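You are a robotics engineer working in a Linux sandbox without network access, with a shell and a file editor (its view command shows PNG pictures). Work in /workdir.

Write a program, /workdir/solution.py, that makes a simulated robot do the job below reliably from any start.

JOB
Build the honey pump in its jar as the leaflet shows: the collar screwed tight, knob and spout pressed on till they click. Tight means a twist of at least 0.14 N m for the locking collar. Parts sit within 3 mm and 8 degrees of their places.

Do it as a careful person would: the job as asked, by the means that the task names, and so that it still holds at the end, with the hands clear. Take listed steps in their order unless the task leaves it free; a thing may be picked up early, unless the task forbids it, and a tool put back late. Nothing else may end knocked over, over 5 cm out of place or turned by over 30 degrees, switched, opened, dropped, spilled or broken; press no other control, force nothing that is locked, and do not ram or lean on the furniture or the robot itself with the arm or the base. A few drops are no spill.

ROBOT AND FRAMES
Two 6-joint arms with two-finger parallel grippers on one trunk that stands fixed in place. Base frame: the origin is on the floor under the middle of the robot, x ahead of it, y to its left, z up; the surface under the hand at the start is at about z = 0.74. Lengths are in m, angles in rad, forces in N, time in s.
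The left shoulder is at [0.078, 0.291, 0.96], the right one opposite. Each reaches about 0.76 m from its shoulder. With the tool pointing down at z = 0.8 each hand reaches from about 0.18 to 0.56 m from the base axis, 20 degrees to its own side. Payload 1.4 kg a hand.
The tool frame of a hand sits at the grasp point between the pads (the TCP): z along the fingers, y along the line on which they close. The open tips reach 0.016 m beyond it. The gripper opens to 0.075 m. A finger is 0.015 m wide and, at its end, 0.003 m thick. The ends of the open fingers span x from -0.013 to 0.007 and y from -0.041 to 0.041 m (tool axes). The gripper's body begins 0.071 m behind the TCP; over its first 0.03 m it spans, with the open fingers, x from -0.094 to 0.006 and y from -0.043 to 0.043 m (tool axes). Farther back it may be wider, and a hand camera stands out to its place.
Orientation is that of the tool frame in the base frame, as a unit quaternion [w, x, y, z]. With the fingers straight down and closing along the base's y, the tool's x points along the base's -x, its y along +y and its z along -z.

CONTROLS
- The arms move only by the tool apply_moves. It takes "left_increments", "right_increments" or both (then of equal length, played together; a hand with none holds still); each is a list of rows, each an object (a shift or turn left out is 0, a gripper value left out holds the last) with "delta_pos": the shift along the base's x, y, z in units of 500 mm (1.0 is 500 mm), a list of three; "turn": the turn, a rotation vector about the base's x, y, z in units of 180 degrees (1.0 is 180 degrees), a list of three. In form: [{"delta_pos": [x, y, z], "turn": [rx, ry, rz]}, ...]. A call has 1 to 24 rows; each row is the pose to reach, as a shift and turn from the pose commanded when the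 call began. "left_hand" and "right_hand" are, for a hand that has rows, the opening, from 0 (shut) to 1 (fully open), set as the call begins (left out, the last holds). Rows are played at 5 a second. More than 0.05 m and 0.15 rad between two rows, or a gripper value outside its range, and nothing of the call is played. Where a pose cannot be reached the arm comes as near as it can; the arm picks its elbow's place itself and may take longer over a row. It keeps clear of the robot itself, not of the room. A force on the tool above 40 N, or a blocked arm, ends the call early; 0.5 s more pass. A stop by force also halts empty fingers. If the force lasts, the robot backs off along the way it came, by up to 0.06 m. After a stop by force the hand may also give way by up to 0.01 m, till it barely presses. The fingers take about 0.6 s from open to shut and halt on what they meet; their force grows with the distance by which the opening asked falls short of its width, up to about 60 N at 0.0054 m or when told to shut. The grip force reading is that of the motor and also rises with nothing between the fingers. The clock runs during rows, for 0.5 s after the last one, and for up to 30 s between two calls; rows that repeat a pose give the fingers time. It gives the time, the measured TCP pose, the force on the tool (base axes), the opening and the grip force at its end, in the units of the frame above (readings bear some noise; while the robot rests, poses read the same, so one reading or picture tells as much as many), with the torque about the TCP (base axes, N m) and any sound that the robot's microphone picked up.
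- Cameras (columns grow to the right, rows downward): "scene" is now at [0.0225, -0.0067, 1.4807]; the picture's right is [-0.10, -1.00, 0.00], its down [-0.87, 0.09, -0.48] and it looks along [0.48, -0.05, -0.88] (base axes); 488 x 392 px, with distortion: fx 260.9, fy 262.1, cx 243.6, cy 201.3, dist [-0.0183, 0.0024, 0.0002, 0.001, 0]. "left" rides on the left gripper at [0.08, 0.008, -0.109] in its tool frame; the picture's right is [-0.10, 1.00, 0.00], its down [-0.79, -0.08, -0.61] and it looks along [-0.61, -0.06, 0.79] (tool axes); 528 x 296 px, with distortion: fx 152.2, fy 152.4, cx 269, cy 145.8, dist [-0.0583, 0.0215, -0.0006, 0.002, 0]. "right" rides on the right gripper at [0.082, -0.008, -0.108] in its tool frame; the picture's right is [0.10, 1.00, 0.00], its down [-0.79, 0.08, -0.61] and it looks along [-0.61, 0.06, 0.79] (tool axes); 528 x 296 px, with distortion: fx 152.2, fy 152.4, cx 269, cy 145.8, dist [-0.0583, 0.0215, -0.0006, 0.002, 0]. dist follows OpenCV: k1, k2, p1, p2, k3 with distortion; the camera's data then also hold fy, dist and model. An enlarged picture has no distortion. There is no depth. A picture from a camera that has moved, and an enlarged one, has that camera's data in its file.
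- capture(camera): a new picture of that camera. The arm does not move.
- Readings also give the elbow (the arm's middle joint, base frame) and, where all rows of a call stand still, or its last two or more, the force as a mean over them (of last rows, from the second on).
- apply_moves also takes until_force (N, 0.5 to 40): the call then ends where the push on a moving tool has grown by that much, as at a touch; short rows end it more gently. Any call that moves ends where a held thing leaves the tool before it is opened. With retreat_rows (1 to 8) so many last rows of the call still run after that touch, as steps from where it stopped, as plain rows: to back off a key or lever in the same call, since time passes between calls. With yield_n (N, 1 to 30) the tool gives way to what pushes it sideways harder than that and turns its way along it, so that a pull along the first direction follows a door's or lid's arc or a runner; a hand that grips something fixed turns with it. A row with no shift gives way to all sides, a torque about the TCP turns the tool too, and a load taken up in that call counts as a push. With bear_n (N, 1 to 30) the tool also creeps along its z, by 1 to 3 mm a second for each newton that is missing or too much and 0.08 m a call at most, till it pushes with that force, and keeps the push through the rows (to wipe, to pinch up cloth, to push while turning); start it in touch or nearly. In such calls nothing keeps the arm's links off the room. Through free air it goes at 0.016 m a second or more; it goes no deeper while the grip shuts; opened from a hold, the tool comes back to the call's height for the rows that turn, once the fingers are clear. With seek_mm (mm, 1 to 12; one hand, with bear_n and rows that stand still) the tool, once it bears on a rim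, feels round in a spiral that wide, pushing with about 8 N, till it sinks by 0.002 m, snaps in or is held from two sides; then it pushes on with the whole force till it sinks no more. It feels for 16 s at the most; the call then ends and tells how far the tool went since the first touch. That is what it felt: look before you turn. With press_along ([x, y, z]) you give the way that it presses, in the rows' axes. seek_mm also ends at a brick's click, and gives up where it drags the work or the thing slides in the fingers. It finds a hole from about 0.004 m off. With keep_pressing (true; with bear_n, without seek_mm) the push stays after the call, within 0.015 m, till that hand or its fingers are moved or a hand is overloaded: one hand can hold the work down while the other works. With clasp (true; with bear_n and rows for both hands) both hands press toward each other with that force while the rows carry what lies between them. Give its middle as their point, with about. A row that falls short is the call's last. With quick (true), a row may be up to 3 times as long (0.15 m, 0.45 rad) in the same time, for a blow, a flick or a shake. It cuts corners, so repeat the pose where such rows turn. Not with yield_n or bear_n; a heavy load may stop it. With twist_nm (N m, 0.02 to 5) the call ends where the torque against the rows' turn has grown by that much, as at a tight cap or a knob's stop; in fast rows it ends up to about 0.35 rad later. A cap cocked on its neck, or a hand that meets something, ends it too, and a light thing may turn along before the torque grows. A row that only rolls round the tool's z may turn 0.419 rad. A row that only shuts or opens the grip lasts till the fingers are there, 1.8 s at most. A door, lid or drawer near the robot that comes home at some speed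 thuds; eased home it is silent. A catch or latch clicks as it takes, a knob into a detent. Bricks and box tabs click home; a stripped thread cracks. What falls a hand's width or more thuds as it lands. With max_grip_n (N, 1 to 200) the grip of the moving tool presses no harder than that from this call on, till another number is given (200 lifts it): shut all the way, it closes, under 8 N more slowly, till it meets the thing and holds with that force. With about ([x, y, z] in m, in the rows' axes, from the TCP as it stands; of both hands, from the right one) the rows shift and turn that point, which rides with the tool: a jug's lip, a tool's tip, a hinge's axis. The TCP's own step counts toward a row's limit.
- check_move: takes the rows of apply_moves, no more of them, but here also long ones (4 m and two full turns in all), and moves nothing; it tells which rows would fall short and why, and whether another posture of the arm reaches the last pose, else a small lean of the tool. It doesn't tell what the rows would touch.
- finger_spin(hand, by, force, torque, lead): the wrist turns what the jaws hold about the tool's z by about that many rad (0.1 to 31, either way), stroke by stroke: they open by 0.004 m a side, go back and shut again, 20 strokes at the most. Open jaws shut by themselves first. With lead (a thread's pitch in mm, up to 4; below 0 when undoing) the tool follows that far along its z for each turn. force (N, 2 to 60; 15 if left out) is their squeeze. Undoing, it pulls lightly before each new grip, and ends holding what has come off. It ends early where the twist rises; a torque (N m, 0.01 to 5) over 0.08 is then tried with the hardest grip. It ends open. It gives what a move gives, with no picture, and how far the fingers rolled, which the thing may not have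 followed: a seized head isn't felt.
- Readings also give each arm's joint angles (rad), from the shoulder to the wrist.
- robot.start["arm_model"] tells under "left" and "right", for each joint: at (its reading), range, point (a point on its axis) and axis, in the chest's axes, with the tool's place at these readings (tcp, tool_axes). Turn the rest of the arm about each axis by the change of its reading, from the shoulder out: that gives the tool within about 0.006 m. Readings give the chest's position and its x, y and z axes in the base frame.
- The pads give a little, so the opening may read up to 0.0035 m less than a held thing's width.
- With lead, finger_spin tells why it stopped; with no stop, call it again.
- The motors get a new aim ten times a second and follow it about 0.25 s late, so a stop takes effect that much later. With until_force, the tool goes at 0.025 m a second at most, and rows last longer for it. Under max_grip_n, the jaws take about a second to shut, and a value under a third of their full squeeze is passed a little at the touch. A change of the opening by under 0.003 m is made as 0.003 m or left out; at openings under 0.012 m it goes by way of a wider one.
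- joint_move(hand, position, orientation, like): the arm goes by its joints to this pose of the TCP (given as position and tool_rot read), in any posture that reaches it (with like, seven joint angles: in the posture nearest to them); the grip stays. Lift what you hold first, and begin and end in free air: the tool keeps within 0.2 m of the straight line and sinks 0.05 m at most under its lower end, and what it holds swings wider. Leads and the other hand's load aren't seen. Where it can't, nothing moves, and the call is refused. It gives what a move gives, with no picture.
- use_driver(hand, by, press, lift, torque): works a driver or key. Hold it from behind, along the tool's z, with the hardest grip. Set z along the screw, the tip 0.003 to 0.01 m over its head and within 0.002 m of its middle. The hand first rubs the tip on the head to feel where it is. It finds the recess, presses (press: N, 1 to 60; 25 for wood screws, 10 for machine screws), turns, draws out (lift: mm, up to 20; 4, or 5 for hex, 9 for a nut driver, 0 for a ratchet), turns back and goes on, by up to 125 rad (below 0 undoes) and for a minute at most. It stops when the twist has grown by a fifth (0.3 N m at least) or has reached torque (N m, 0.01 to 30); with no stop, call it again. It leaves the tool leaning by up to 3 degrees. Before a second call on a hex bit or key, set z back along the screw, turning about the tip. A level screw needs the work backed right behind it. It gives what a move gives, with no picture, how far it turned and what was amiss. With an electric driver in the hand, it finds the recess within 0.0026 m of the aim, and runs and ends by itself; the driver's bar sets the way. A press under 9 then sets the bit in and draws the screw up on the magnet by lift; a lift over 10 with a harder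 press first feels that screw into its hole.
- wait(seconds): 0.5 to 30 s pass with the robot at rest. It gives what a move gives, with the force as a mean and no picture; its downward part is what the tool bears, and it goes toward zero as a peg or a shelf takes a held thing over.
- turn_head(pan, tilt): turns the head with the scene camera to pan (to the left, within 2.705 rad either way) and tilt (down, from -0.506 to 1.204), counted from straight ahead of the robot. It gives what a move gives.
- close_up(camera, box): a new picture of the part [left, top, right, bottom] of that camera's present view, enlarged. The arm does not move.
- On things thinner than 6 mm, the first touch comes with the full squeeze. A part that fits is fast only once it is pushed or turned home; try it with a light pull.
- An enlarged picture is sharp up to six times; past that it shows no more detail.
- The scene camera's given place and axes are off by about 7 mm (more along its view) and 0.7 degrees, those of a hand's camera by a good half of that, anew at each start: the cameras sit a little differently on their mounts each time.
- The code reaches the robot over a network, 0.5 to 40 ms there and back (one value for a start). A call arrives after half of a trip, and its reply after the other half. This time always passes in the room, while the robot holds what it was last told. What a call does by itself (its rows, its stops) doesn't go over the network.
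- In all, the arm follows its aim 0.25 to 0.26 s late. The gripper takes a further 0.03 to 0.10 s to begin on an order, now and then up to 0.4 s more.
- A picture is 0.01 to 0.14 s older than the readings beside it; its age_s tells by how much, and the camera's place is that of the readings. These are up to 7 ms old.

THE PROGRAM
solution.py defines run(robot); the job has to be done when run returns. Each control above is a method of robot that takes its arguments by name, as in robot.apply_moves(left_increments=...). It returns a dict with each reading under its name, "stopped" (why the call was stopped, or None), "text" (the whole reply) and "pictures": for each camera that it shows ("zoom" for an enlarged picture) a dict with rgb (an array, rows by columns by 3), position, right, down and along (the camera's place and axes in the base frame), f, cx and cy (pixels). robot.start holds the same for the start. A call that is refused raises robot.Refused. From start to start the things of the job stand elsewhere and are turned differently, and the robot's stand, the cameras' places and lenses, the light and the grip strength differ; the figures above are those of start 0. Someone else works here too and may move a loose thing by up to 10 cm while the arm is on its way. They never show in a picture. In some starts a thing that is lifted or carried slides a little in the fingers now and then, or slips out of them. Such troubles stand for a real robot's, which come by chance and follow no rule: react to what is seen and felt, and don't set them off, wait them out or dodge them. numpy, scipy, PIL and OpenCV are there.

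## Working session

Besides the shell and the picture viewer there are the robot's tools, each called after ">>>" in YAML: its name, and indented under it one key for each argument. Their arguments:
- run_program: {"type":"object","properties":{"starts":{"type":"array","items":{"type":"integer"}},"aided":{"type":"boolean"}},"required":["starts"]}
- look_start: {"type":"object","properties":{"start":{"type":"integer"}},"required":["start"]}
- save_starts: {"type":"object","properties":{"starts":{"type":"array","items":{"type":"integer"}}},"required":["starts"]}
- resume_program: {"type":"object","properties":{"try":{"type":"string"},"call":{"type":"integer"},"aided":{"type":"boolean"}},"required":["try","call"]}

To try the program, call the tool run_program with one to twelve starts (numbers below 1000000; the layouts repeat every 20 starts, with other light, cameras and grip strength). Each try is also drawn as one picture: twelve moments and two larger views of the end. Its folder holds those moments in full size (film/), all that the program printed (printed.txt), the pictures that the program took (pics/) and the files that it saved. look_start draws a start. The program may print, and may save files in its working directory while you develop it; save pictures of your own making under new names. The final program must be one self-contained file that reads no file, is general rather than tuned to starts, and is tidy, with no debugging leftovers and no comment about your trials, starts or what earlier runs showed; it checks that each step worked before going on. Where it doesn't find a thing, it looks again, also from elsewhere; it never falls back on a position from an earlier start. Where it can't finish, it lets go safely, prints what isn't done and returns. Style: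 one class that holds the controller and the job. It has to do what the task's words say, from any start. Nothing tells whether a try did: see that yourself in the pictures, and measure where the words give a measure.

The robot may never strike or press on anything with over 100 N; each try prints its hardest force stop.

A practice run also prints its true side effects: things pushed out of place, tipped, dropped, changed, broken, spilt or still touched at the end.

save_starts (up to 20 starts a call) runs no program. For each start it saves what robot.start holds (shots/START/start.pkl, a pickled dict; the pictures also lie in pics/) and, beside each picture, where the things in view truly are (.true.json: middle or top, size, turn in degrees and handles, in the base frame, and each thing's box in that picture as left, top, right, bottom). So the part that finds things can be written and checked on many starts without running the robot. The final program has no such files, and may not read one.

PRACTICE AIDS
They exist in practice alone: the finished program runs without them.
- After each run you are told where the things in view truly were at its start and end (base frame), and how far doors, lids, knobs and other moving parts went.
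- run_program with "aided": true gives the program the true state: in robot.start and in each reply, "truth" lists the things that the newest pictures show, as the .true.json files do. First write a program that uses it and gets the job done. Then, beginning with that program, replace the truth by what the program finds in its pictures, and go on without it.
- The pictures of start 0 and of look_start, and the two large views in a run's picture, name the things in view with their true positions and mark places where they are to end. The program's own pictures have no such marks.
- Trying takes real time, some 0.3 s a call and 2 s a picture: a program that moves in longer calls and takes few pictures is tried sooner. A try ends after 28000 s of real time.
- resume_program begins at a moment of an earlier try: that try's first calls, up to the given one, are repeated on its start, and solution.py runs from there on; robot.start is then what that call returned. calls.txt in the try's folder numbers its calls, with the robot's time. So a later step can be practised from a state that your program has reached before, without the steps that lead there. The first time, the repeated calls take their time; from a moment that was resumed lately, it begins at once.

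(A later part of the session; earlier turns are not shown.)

```bash
cd /workdir; for s in 22 97; do echo "=== $s"; ./lg 058_start$s 0 9999 170 | grep -B5 -A2 "TROUBLE" | head -50; done; grep -h "look .*LOCK" runs/058_*/log.txt | awk '{print $5,$0}' | sed 's/  */ /g; s/\[ /[/g' | sort -n | cut -c1-150 | head -30
```

```text
=== 22
[43] plan body left [1.66 0.61] w 31.6 tilt 60 head -39 at [-6.6 206.6 0.] [0. 0. -24.2] 0s
[48] confirm body left 0.21 agree 0.76 0.8/0 [0.1 0.1 0. 0. 0. -0.]
[51] line_up 1 [1.4 0.6 0.2] -> [0.1 0.1 -0.2]
[53] grasp 31.6 -> [31. 30.7] 58N
[54] !! ['stopped in row 6 (left hand): the held thing left the tool; the commanded pose is now the measured one'] 
[55] TROUBLE install_body RuntimeError('the body slipped out of the fingers') send < drive < glide < lift < bring < install
[82] survey 8 body 0.80 82.5/90 | firs 0.31 True | seco 0.47 True | spri 0.03 7.7/-0 | plun 0.50 1.6/0 | lid 0.84 0.9/0 | coll 0.50 1.2/0 | ring 1.28 1.0/0 | knob 1.48 0.
[86] confirm body left 0.25 agree 0.68 82.9/90 [-0. 0.4 0.5 -0.2 0. -0.]
--
[114] plan body right [2.77 1.02] w 31.6 tilt 21 head 96 at [-164.5 -93.5 19.2] [31.3 86. -31.3] 0s
[119] confirm body right 0.19 agree 0.72 356.8/90 [0. -0.1 -0.2 -0. 0. 0.]
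[122] line_up 1 [-1.1 0. -2.] -> [-0.7 -0.2 -1.]
[124] grasp 31.6 -> [31.3 30.7] 58N
[125] !! ['stopped in row 5 (right hand): the held thing left the tool; the commanded pose is now the measured one'] 
[126] TROUBLE install_body RuntimeError('the body slipped out of the fingers') send < drive < glide < lift < bring < install
[153] survey 8 body 0.69 356.2/90 | firs 0.33 True | seco 0.52 True | spri 0.56 3.6/-0 | plun 0.43 1.8/0 | lid 0.82 1.2/0 | coll 0.59 1.7/0 | ring 1.58 1.3/0 | knob 1.45 
[157] confirm body right 0.20 agree 0.59 356.2/90 [0. 0. -0.1 0. 0. 0.]
--
[206] watch body 0.69 [-0.3 1.3 4.3] [-0. -0. 0.4] [0.69 0.71 0.58]
[206] DONE install_body t=288
[215] confirm lid right 0.32 agree 0.76 1.0/0 [0.2 0. 0. 0. -0. 0.]
[215] plan lid right [11.49 1.22] w 9.5 tilt 45 head -26 at [74.5 -213.9 0.] [0. -0. 63.9] 1s
[220] confirm lid right -0.18 agree 0.09 GONE
[220] TROUBLE install_lid RuntimeError('the lid was not where it had been') pick < bring < install
[249] survey 9 lid 1.37 75.7/0 | coll 0.62 1.7/0 | ring 2.15 1.3/0 | knob 1.44 0.6/-8 | spou 0.68 2.1/0
[253] confirm lid right 0.27 agree 0.78 75.8/0 [0.1 0.1 -0. -0. -0. -0.]
=== 97
[45] plan body left [2.21 0.85] w 31.6 tilt 60 head 26 at [20.1 219.5 0.] [0. -0. 71.2] 0s
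[50] confirm body left 0.28 agree 0.71 0.5/0 [0. 0. 0. 0. 0. 0.1]
[54] line_up 2 [0.8 0.6 0.8] -> [0.5 0.1 -0.4]
[56] grasp 31.6 -> [31. 30.7] 52N
[57] !! ['stopped in row 7 (left hand): the held thing left the tool; the commanded pose is now the measured one'] 
[58] TROUBLE install_body RuntimeError('the body slipped out of the fingers') send < drive < glide < lift < bring < install
[87] survey 8 body 0.66 11.8/0 | firs 0.47 True | seco 0.40 True | spri 0.58 0.7/0 | plun 0.52 1.1/0 | lid 0.74 1.0/0 | coll 0.29 0.9/0 | ring 1.76 1.0/0 | knob 1.84 0.6/
[91] confirm body left 0.26 agree 0.68 11.9/0 [-0.1 0.1 0. -0. 0. 0.1]
[91] plan body right [2.46 1.] w 31.6 tilt 68 head 57 at [8.2 220.4 0.] [0. -0. 71.6] 0s
[98] look right LOCK 0.40 tilt 68 head 56 moved [-0.2 -2.3 1. 0.4 -0. -0.3] sd 3.3 0.51 kit 0.42 0.43 n 68 [0.57 1. 1.19 -0.16 0.38 -0.17]
[98] confirm body right 0.04 agree 0.18 GONE
[98] TROUBLE install_body RuntimeError('the body was not where it had been') pick < bring < install
[128] survey 9 body 0.75 11.7/0 | firs 0.44 True | seco 0.38 True | spri 0.48 0.9/0 | plun 0.55 1.1/0 | lid 0.79 1.0/0 | coll 0.39 0.9/0 | ring 1.74 1.0/0 | knob 1.92 0.6
[132] confirm body left 0.28 agree 0.66 11.8/0 [-0.1 0.1 -0. -0. 0. 0.]
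0.07 [366] look right LOCK 0.07 tilt 54 head 37 moved [0.2 -1.1 0.5 0.1 0.1 0. ] sd 1.5 0.27 kit 0.04 0.01 n 7 [0.05 1.36 0.68 0.32 0.49 1.38]
0.09 [322] look right LOCK 0.09 tilt 53 head 38 moved [0. -0.2 0.1 0. 0. -0. ] sd 1.5 0.26 kit 0.05 0.01 n 8 [0.04 1.38 0.64 0.36 0.49 1.39]
0.11 [346] look right LOCK 0.11 tilt 54 head 38 moved [0. -0.7 0.6 0.1 0.1 0. ] sd 1.5 0.27 kit 0.09 0.02 n 12 [0.05 1.37 0.65 0.36 0.49 1.39]
0.17 [288] look right LOCK 0.17 tilt 53 head 37 moved [0. 0. 0. 0. 0. 0.] sd 1.5 0.26 kit 0.08 0.01 n 10 [0.05 1.36 0.67 0.35 0.47 1.39]
0.19 [149] look right LOCK 0.19 tilt 54 head 1 moved [0.1 0.1 -0. 0. -0. -0. ] sd 1.5 0.29 kit 0.03 0.16 n 30 [0.66 0.94 0.66 0.7 -0.52 0.42]
0.24 [181] look right LOCK 0.24 tilt 72 head 15 moved [0.2 -0. -0. 0.2 0. -0. ] sd 2.7 0.46 kit 0.15 0.18 n 26 [0.7 0.58 1.63 -0.29 -0.44 0.15]
0.31 [209] look right LOCK 0.31 tilt 45 head -43 moved [-0.8 -0.8 -0.1 0.1 -0.1 -0.1] sd 1.2 0.24 kit 0.31 0.30 n 32 [0.09 1.08 0.99 0.55 -0.56 0.65]
0.32 [193] look right LOCK 0.32 tilt 45 head 1 moved [0.3 -0.5 0.4 0.1 -0. -0.1] sd 0.9 0.19 kit 0.32 0.40 n 61 [0.5 0.58 1.52 0.32 -0.36 0.36]
0.32 [272] look right LOCK 0.32 tilt 16 head 29 moved [-0.5 0.4 -0.3 -0.1 -0.1 -0. ] sd 1.2 0.25 kit 0.32 0.04 n 33 [0.18 1.21 0.56 1.11 0.07 0.81]
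0.34 [199] look right LOCK 0.34 tilt 45 head 0 moved [-0. 0.2 0.2 -0.1 -0. 0.1] sd 0.5 0.15 kit 0.34 0.39 n 58 [0.51 0.58 1.51 0.33 -0.36 0.37]
0.37 [59] look left LOCK 0.37 tilt 59 head 26 moved [0.9 0.5 0.8 -0.1 0. 0.1] sd 1.8 0.36 kit 0.37 0.18 n 47 [-0.55 0.81 1.29 0.33 0.82 -0.64]
0.38 [263] look right LOCK 0.38 tilt 53 head 2 moved [0.3 -0.1 0.1 0. -0. 0. ] sd 1.3 0.26 kit 0.19 0.47 n 30 [0.42 0.96 0.64 0.7 -0.32 0.26]
0.38 [84] look left LOCK 0.38 tilt 58 head 26 moved [0.8 0.2 -0.2 0. 0. 0.1] sd 1.7 0.34 kit 0.37 0.18 n 52 [-0.55 0.81 1.28 0.35 0.81 -0.65]
0.39 [295] look right LOCK 0.39 tilt 53 head 2 moved [-1.9 0.5 -0.5 -0.1 -0.3 0.1] sd 1.3 0.24 kit 0.35 0.63 n 43 [0.42 0.94 0.71 0.67 -0.31 0.25]
0.40 [98] look right LOCK 0.40 tilt 68 head 56 moved [-0.2 -2.3 1. 0.4 -0. -0.3] sd 3.3 0.51 kit 0.42 0.43 n 68 [0.57 1. 1.19 -0.16 0.38 -0.17]
0.42 [117] look right LOCK 0.42 tilt 44 head -43 moved [-0.5 -0.2 -0.4 0.1 0.1 -0.1] sd 1.4 0.26 kit 0.41 0.33 n 51 [0.09 1.08 0.97 0.57 -0.56 0.65]
0.44 [156] look left LOCK 0.44 tilt 81 head -89 moved [13.2 14.1 -9.1 -1. 1.1 -1.1] sd 2.1 0.32 kit 0.46 0.38 n 142 [-0.35 1.21 0.56 0.17 -1.2 0.31]
0.46 [364] look right LOCK 0.46 tilt 56 head 37 moved [-0.5 1.6 0.4 -0.1 -0. 0.1] sd 1.4 0.24 kit 0.45 0.34 n 165 [0.38 1.35 0.62 0.21 0.2 0.07]
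0.64 [32] look right LOCK 0.64 tilt 5 head -0 moved [-1.1 -6.4 3.6 -1.6 -0.1 -0. ] sd 35.2 5.38 kit 0.62 0.71 n 1192 [0.31 0.28 1.47 1.32 -0.02 0.31]
0.65 [32] look right LOCK 0.65 tilt 5 head 2 moved [8.4 6.1 0.1 -1.5 -0.1 0.1] sd 35.1 5.38 kit 0.63 0.73 n 1172 [0.35 0.26 1.49 1.32 -0.02 0.34]
0.68 [20] look left LOCK 0.68 tilt 10 head -77 moved [-6.4 -2.4 3.2 -0.8 0.9 2.3] sd 35.7 5.40 kit 0.67 0.78 n 1143 [-0.29 0.6 1.04 1.43 -0.16 -0.27]
0.68 [32] look right LOCK 0.68 tilt 10 head 51 moved [3.4 6.4 -9.8 -2.4 -3. 0.1] sd 35.8 5.40 kit 0.67 0.78 n 1218 [0.12 0.58 1.01 1.44 0.12 0.63]
0.68 [32] look right LOCK 0.68 tilt 4 head -5 moved [-11.3 3.9 -11.4 -1.5 -0.3 -0.4] sd 35.2 5.39 kit 0.67 0.72 n 1203 [0.32 0.33 1.34 1.4 -0.02 0.31]
0.68 [32] look right LOCK 0.68 tilt 9 head 51 moved [-5.8 11.4 -1.3 -2.4 -3.1 -0.2] sd 35.9 5.40 kit 0.59 0.76 n 1196 [0.11 0.63 0.96 1.44 0.12 0.61]
0.69 [30] look right LOCK 0.69 tilt 10 head 77 moved [4.4 -2. 0.8 -2. 0.3 0.3] sd 35.8 5.40 kit 0.69 0.81 n 1163 [0.35 0.61 1. 1.44 0.15 0.34]
0.70 [20] look left LOCK 0.70 tilt 5 head 1 moved [3.8 -2.2 2.8 -0.6 0.1 2. ] sd 35.8 5.39 kit 0.68 0.78 n 1164 [-0.46 0.58 1.03 1.45 0.03 -0.46]
0.70 [30] look right LOCK 0.70 tilt 10 head 78 moved [-0.5 -4.2 1.6 -1.9 -0.2 1.3] sd 35.8 5.40 kit 0.70 0.80 n 1158 [0.34 0.61 1. 1.44 0.16 0.34]
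0.71 [21] look left LOCK 0.71 tilt 15 head 14 moved [16.6 -0.6 -8.5 1.2 -0.3 -2.4] sd 35.7 5.39 kit 0.70 0.78 n 977 [-0.97 0.33 1.43 1.29 0.23 1.92]
0.71 [32] look right LOCK 0.71 tilt 9 head 50 moved [7.9 -11.2 -16.6 -2.5 -2.9 0.7] sd 35.7 5.39 kit 0.70 0.80 n 1158 [0.09 0.52 1.09 1.42 0.12 0.6 ]
0.72 [21] look left LOCK 0.72 tilt 18 head -4 moved [7.3 1.2 3.1 0.3 0.6 1.7] sd 36.3 5.39 kit 0.70 0.79 n 1040 [-0.78 0.42 1.39 1.1 0.19 1.83]
```

```bash
cd /workdir && wc -l src/*.py && cat solution.py | head -30
```

```text
   103 src/a_head.py
    93 src/b_shapes.py
    77 src/c_parts.py
   311 src/d_vision.py
   216 src/d_wfind.py
   187 src/e_arm.py
   101 src/f_grips.py
   227 src/g_control.py
   132 src/h_look.py
   105 src/i_survey.py
   181 src/j_plan.py
   176 src/k_handle.py
   196 src/l_job.py
  2105 total
import sys; sys.path.insert(0,'/workdir/dev')
from job import *
def run(robot): play(robot,most=4,cls=Only)
```

```bash
cd /workdir && cat src/a_head.py src/c_parts.py src/f_grips.py
```

```text
"""Builds the honey pump in its jar, step by step as the leaflet shows.

All places are held in the kit's frame: its origin is on the board under the middle of the jar,
x points away from the robot and z up. Cameras and parts are placed in it by fitting the outlines
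of their models to the edges in the pictures.
"""
import contextlib
import itertools
import re
from types import SimpleNamespace as Record

import cv2
import numpy as np
from scipy.sparse.csgraph import dijkstra
from scipy.spatial import ConvexHull
from scipy.spatial.transform import Rotation

MM = 0.001
DEG = np.pi / 180
X, Y, Z = np.eye(3)
REACH = np.repeat([1, 0.04], 3)


# ---------------------------------------------------------------- rigid motions
# These take single vectors and poses (4 x 4) as well as stacks of them.

def rot(vectors):
    vectors = np.array(vectors, float)
    return Rotation.from_rotvec(vectors.reshape(-1, 3)).as_matrix().reshape(vectors.shape + (3,))


def rotvec(matrices):
    return Rotation.from_matrix(matrices.reshape(-1, 3, 3)).as_rotvec().reshape(matrices.shape[:-1])


def pose(position=(0, 0, 0), rotation=np.eye(3)):
    frame = np.zeros(np.broadcast_shapes(np.shape(position)[:-1], rotation.shape[:-2]) + (4, 4))
    frame[..., :3, :3], frame[..., :3, 3], frame[..., 3, 3] = rotation, position, 1
    return frame


def spin(axis, angles):
    return pose(rotation=rot(np.multiply.outer(angles, axis)))


def inverse(frame):
    back = frame[..., :3, :3].swapaxes(-1, -2)
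    return pose(-(back @ frame[..., :3, 3:])[..., 0], back)


def carry(frame, points):
    points = np.asarray(points, float)
    shift = frame[..., :3, 3] if points.ndim == 1 else frame[..., None, :3, 3]
    return points @ frame[..., :3, :3].swapaxes(-1, -2) + shift


def twist(first, second):
    """The shift and turn from one pose to another, in the axes of the first."""
    step = inverse(first) @ second
    return np.concatenate([step[..., :3, 3], rotvec(step[..., :3, :3])], -1)


def twisted(frame, step):
    return frame @ pose(step[..., :3], rot(step[..., 3:]))


def between(first, second, share):
    return twisted(first, share * twist(first, second))


def length(vectors):
    return np.linalg.norm(vectors, axis=-1)


def unit(vectors):
    return np.asarray(vectors, float) / (length(vectors)[..., None] + 1e-12)


def angle_between(first, second):
    return np.arccos(np.clip((unit(first) * unit(second)).sum(-1), -1, 1))


def swing(first, second):
    """The shortest rotation that takes one direction to another."""
    axis = np.cross(first, np.add(second, (1e-8, 0.7e-8, 0.4e-8)))
    return rot(unit(1e6 * axis) * angle_between(first, second)[..., None])


def grid(*ranges):
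    return np.array(list(itertools.product(*ranges)), float)


def twist_grid(*ranges):
    """All shifts (mm) and turns (degrees) from six ranges."""
    return grid(*ranges) * np.repeat([MM, DEG], 3)


def steps(low, high, step):
    return np.arange(low, high + step / 2, step)


def thinned(count, most):
    return np.unique(np.linspace(0, count - 1, min(count, most)).astype(int))


# ---------------------------------------------------------------- the kit

BARREL, OUTLET = (0, 20), (0, -26)
BOARD_X, BOARD_Y, BOARD_THICK, TABLE_HEIGHT = (-170, 110), (-270, 270), 14, 0.74
TEES = (-125, 115), (-125, 205)
JAR_FLOOR, JAR_TOP, LID_THICK = 4, 90, 3.6
COLLAR_WIDTH, COLLAR_HOME = 42.3 * MM, 94 * MM

BOARD = box(BOARD_X, BOARD_Y, (-BOARD_THICK, 0), 6, foot=False)
STANDS = shape(
    cylinder(16.7, 0, 13.8, (-50, 205), 12.4), cylinder(6.7, 0, 13.7, (-50, 125)),
    cylinder(13.8, 0, 16.4, (-80, -216), 8.9), box((-134.5, -123), (-223.8, -208.2), (0, 46.8), foot=False),
    *[cylinder(7.3, 0, 7, tee, rims=(0,)) for tee in TEES],
    *[box(xs, ys, (0, 16.3), foot=False) for xs in ((-56, -24), (24, 56)) for ys in ((-82, -76), (76, 82))],
    *[solid(grid(xs, ys, (0, 16))) for xs in ((-56, -49), (49, 56)) for ys in ((-76, -51), (51, 76))])
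JAR = shape(
    edge(oblong(46, 72.7, 5, JAR_TOP + 0.2), 0, 3), edge(oblong(48, 75, 6, JAR_TOP - 0.3), 0, 3),
    edge([(-48, y, z) for y, z in ((50, 35.2), (50, 68.4), (-50, 68.4), (-50, 35.2), (50, 35.2))], 0, 3),
    *[edge([(x, y, 18), (x, y, 88)], 6, 3) for x, y in grid((-42, 42), (-69, 69))],
    solid(np.vstack([oblong(48, 75, 6, z) for z in (0, JAR_TOP)]), np.vstack([oblong(46, 73, 4, z) for z in (4, 99)])))
TABLE = shape(solid(grid((-235, 450), (-900, 330), (-60, -BOARD_THICK))))
LANDMARKS = "board", "stands", "jar"
# Room that the hands leave alone, for what stands beside and behind the board.
KEEP_OUT = shape(solid(np.vstack([oblong(100, 90, 60, -14), oblong(85, 75, 60, 70), oblong(50, 40, 39, 130)])
                       + (-15, -420, 0)),
                 solid(grid((-200, 150), (-900, -530), (-14, 50))),
                 solid([(x, y, z) for x, z in ((185, -14), (400, -14), (270, 265), (320, 265)) for y in (-170, 215)]))


def body_shape():
    return shape(box((-19, 19), (-41, 41), (0, 7.6)), cylinder(15.8, 7.6, 82, BARREL, 11.9, ()),
                 cylinder(19.2, 82, 85.6, BARREL, 11.9), cylinder(15.8, 85.6, 112, BARREL, 11.9, (1,)),
                 circle(15.8, 7.6, BARREL), cylinder(12.25, 7.6, 103.7, OUTLET, 9.1))


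def lid_shape():
    holes = (16.9, BARREL), (13.35, OUTLET)
    return shape(box((-48, 48), (-75, 75), (0, LID_THICK), 3, [drum([(r, -1), (r, 5)], at) for r, at in holes]),
                 *[circle(r, z, at) for r, at in holes for z in (0, LID_THICK)],
                 box((33.5, 43), (-24.4, 24.4), (LID_THICK, 28)))


def spring_shape():
    turns = np.linspace(0, 9.5, 300)
    wire = np.c_[10.05 * np.cos(2 * np.pi * turns), 10.05 * np.sin(2 * np.pi * turns),
                 np.interp(turns, (1.05, 8.45), (1.1, 54.1))]
    return shape(edge(wire, 0.9, 4), solid(drum([(11, 0), (11, 55)])), opaque=False)


def knob_shape():
    dome = [(11.2 + 7.7 * np.cos(turn), 15.2 + 7.7 * np.sin(turn)) for turn in np.linspace(0, 1.57, 4)]
    return shape(edge([(0, 0, 0), (0, 0, 15.2)], 18.9), circle(18.9, 0), circle(5, 0),
                 circle(11.2, 15.2, rounding=7.7), solid(drum([(18.9, 0)] + dome), drum([(5, -1), (5, 12)])))


def spout_shape():
    bend = [(-11.6 * (1 - np.cos(turn)), 0, 24.1 + 11.6 * np.sin(turn)) for turn in np.linspace(0, np.pi / 2, 4)]
    path = np.array([(0, 0, 13.4), *bend, (-65.8, 0, 35.7), (-78.5, 0, 18.3)])
    mouth = hoop(5.3, 0) @ swing(Z, path[-1] - path[-2]).T + path[-1]
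    return shape(cylinder(8.35, -14.5, 0, rims=()), circle(7.1, -16), cylinder(12.5, 0, 13.4),
                 pipe(path, 5.3), edge(mouth, 0, 1.5))


SHAPES = {
    "body": body_shape(),
    "ball": sphere(8),
    "spring": spring_shape(),
    "plunger": shape(cylinder(11.25, 0, 13), cylinder(4.85, 13, 83.4, rims=(1,)), circle(3.7, 85),
                     solid(drum([(4.85, 83.4), (3.7, 85)]))),
    "lid": lid_shape(),
    "collar": shape(cylinder(21.15, 0, 23, bore=16.5, rims=(0,)), cylinder(21.15, 23, 26, bore=5.6, rims=(1,))),
    "ring": cylinder(11.8, 0, 11, bore=5.5),
    "knob": knob_shape(),
    "spout": spout_shape(),
}


# ---------------------------------------------------------------- the parts and the ways to hold them

SPARE = 14 * MM
RELEASE = 8 * MM
APPROACH = 45 * MM
HOVER = 24 * MM
LIFT = 45 * MM
CELL = 4 * MM
DETOUR = 4.0
ATTEMPTS = 8
TIGHT = 0.26
SKEWS = np.vstack([0 * Z, *[hoop(angle * DEG, 0, count=8)[1:, (0, 2, 1)] for angle in (14, 25)]])
SQUAT = "collar", "ring", "knob"
# The rounds of a search: the line of sight that is wanted, and the places at which the left hand looks.
BESIDE_JAR, BEHIND_JAR = [(-0.13, 0.11, 0.02), (0.08, 0.11, 0.02)], [(0.09, 0.035, 0.015), (0.09, -0.035, 0.015)]
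ROUNDS = (-Z, BESIDE_JAR), (-Z, BEHIND_JAR), *[(unit(gaze), BESIDE_JAR) for gaze in (X - Z, Y - Z, -Y - Z)]


def finger_room(tools, openings, things):
    return np.min([clearance(tools @ pose(np.multiply.outer(side * openings / 2, Y)), FINGER_BEADS[side], things)
                   for side in (-1, 1)], 0)


def hand_room(tools, openings, things):
    """The least gap between a hand and things; the palm has to keep farther off than the fingers."""
    palm = clearance(tools, PALM_BEADS, things, 36 * MM)
    return np.minimum(finger_room(tools, openings, things), np.clip(palm / 3, palm - 6 * MM, palm))


def limb_room(frames, things):
    return np.min([clearance(frames[:, k], balls, things) for k, balls in LIMB_BEADS.items()], 0)


def footprint(things, reach):
    """A map of what things cover, seen from above, that reaches so many cells from the origin."""
    covered = np.zeros((2 * reach + 1,) * 2, np.uint8)
    for item in things:
        for piece in item.shape.solids:
            cells = np.round(carry(placed(item.chain), piece.corners)[:, 1::-1] / CELL + reach).astype(np.int32)
            cv2.fillConvexPoly(covered, cv2.convexHull(cells), 1)
    return covered


def grips(points, axes, width, depths=(4, 8, 12), cost=0.0, aside=-2):
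    """Tool poses in a part's frame that close along the axes on the points (mm), with widths and costs."""
    seats = pose(np.array(points)[:, None] * MM, swing(Y, np.array(axes, float))).reshape(-1, 1, 1, 4, 4)
    tools = seats @ spin(Y, steps(0, 352, 7.5) * DEG)[:, None] @ pose(-grid([aside], [0], depths) * MM)
    costs = np.resize(cost + (np.array(depths) / 15) ** 2, tools.size // 16)
    return tools.reshape(-1, 4, 4), np.full(len(costs), width * MM), costs


def fitting(item, tools, openings, ways):
    """Which grips the open fingers can slide into along these ways without touching the part itself."""
    return np.min([hand_room(pose(-back * MM * ways) @ tools, openings, [item]) for back in (0, 8, 16, 28)], 0) > 2 * MM


def kit_part(name, ups, tries, *ways, tint="plain", force=60, weight=0.0, steady=2, turns=True, flips=False):
    """A part of the pump, which may be alike when turned or flipped.

    Ups are its directions that may point up as it lies; the first few are steady enough for setting it down.
    """
    form = SHAPES[name.split()[-1]]
    symmetries = spin(Z, steps(0, 345, 15) * DEG if turns else [0.0])
    if flips:
        symmetries = np.vstack([symmetries, pose(2 * form.middle, rot(np.pi * X)) @ symmetries])
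    tools, widths, costs = map(np.concatenate, zip(*ways))
    item = thing(name, form)
    free = (hand_room(tools, widths + 3 * MM, [item]) > 1 * MM) & fitting(item, tools, widths + SPARE, tools[:, :3, 2])
    points = np.vstack([form.corners, form.edges[form.edges[:, 6] == 0, :3]])
    return Record(name=name, shape=form, ups=unit(ups), rests=unit(ups[:steady]), tries=tries, tint=tint, force=force,
                  weight=weight, round=turns, symmetries=symmetries,
                  grips=Record(tools=tools[free], widths=widths[free], costs=costs[free]),
                  beads=beads(points[thinned(len(points), 97)] / MM, 0), chain=(), views=[], tried=[],
                  guesses=[pose(np.r_[tee, 14] * MM) for tee in TEES if "ball" in name], over_pump=False, done=False)


def kit_parts():
    """The parts in the leaflet's order."""
    around, upright = hoop(1, 0, count=24)[1:], hoop(1, 0, count=12)[1:, ::-1]
    return [
        kit_part("body", [Z, X, -X], 40000, grips([(*BARREL, 100)], around, 31.6, (2, 8)),
                 grips([(*OUTLET, 90)], around, 24.5, (2, 8), 0.4), grips([(*BARREL, 55)], [Y, -Y], 31.6, (2, 8)),
                 weight=3.8, steady=3, turns=False),
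        *[kit_part(name, [Z], 3000, grips([(0, 0, 0)], [Y], 16, (9, 11.5), aside=0.5), force=10)
          for name in ("first ball", "second ball")],
        kit_part("spring", [Z, X, -Z], 20000, grips(grid([0], [0], (7, 14, 27.5)), [Y], 22), force=15, flips=True),
        kit_part("plunger", [Z, X - 0.09 * Z, Z], 10000, grips(grid([0], [0], (58, 72)), [Y], 9.7),
                 grips(grid([0], [0], (30, 44)), [Y], 9.7, (8, 12), 0.3), grips([(0, 0, 6.5)], [Y], 22.5, (8, 12), 0.3)),
        kit_part("lid", [Z], 15000, grips(grid([38.2], (-12, 0, 12), [19]), [X, -X], 9.5),
                 grips(grid([38.2], [0], (17, 23)), [Y, -Y], 48.8, (4, 8, 11, 13), 0.3), weight=1.0, turns=False),
        kit_part("collar", [Z, X, Z, -Z], 20000, grips(grid([0], [0], (14, 19)), [Y], 42.3)),
        kit_part("ring", [Z, X, -Z], 3000, grips(grid([0], [0], (5.5, 7.5)), [Y], 23.6, (8, 11, 13.5)),
                 tint="yellow", force=25, flips=True),
        kit_part("knob", [Z, X, -Z], 4000, grips(grid([0], [0], (6, 9)), [Y], 38, (8, 11, 13)),
                 grips([(0, 0, 13)], [Y], 38, (8, 11, 13), 0.5), tint="red"),
        kit_part("spout", [(x, side, z) for x, z in ((0, -0.27), (0.15, 0.27)) for side in (-1, 1)], 60000,
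                 grips([(0, 0, 8)], around, 25, (6, 11)),
                 grips([(-1, 0, 25)], [Y, -Y], 10.6, (6, 11)),
                 grips(grid((-28, -50), [0], [35.7]), upright, 10.6, (8, 12), 1.0), turns=False)]
```

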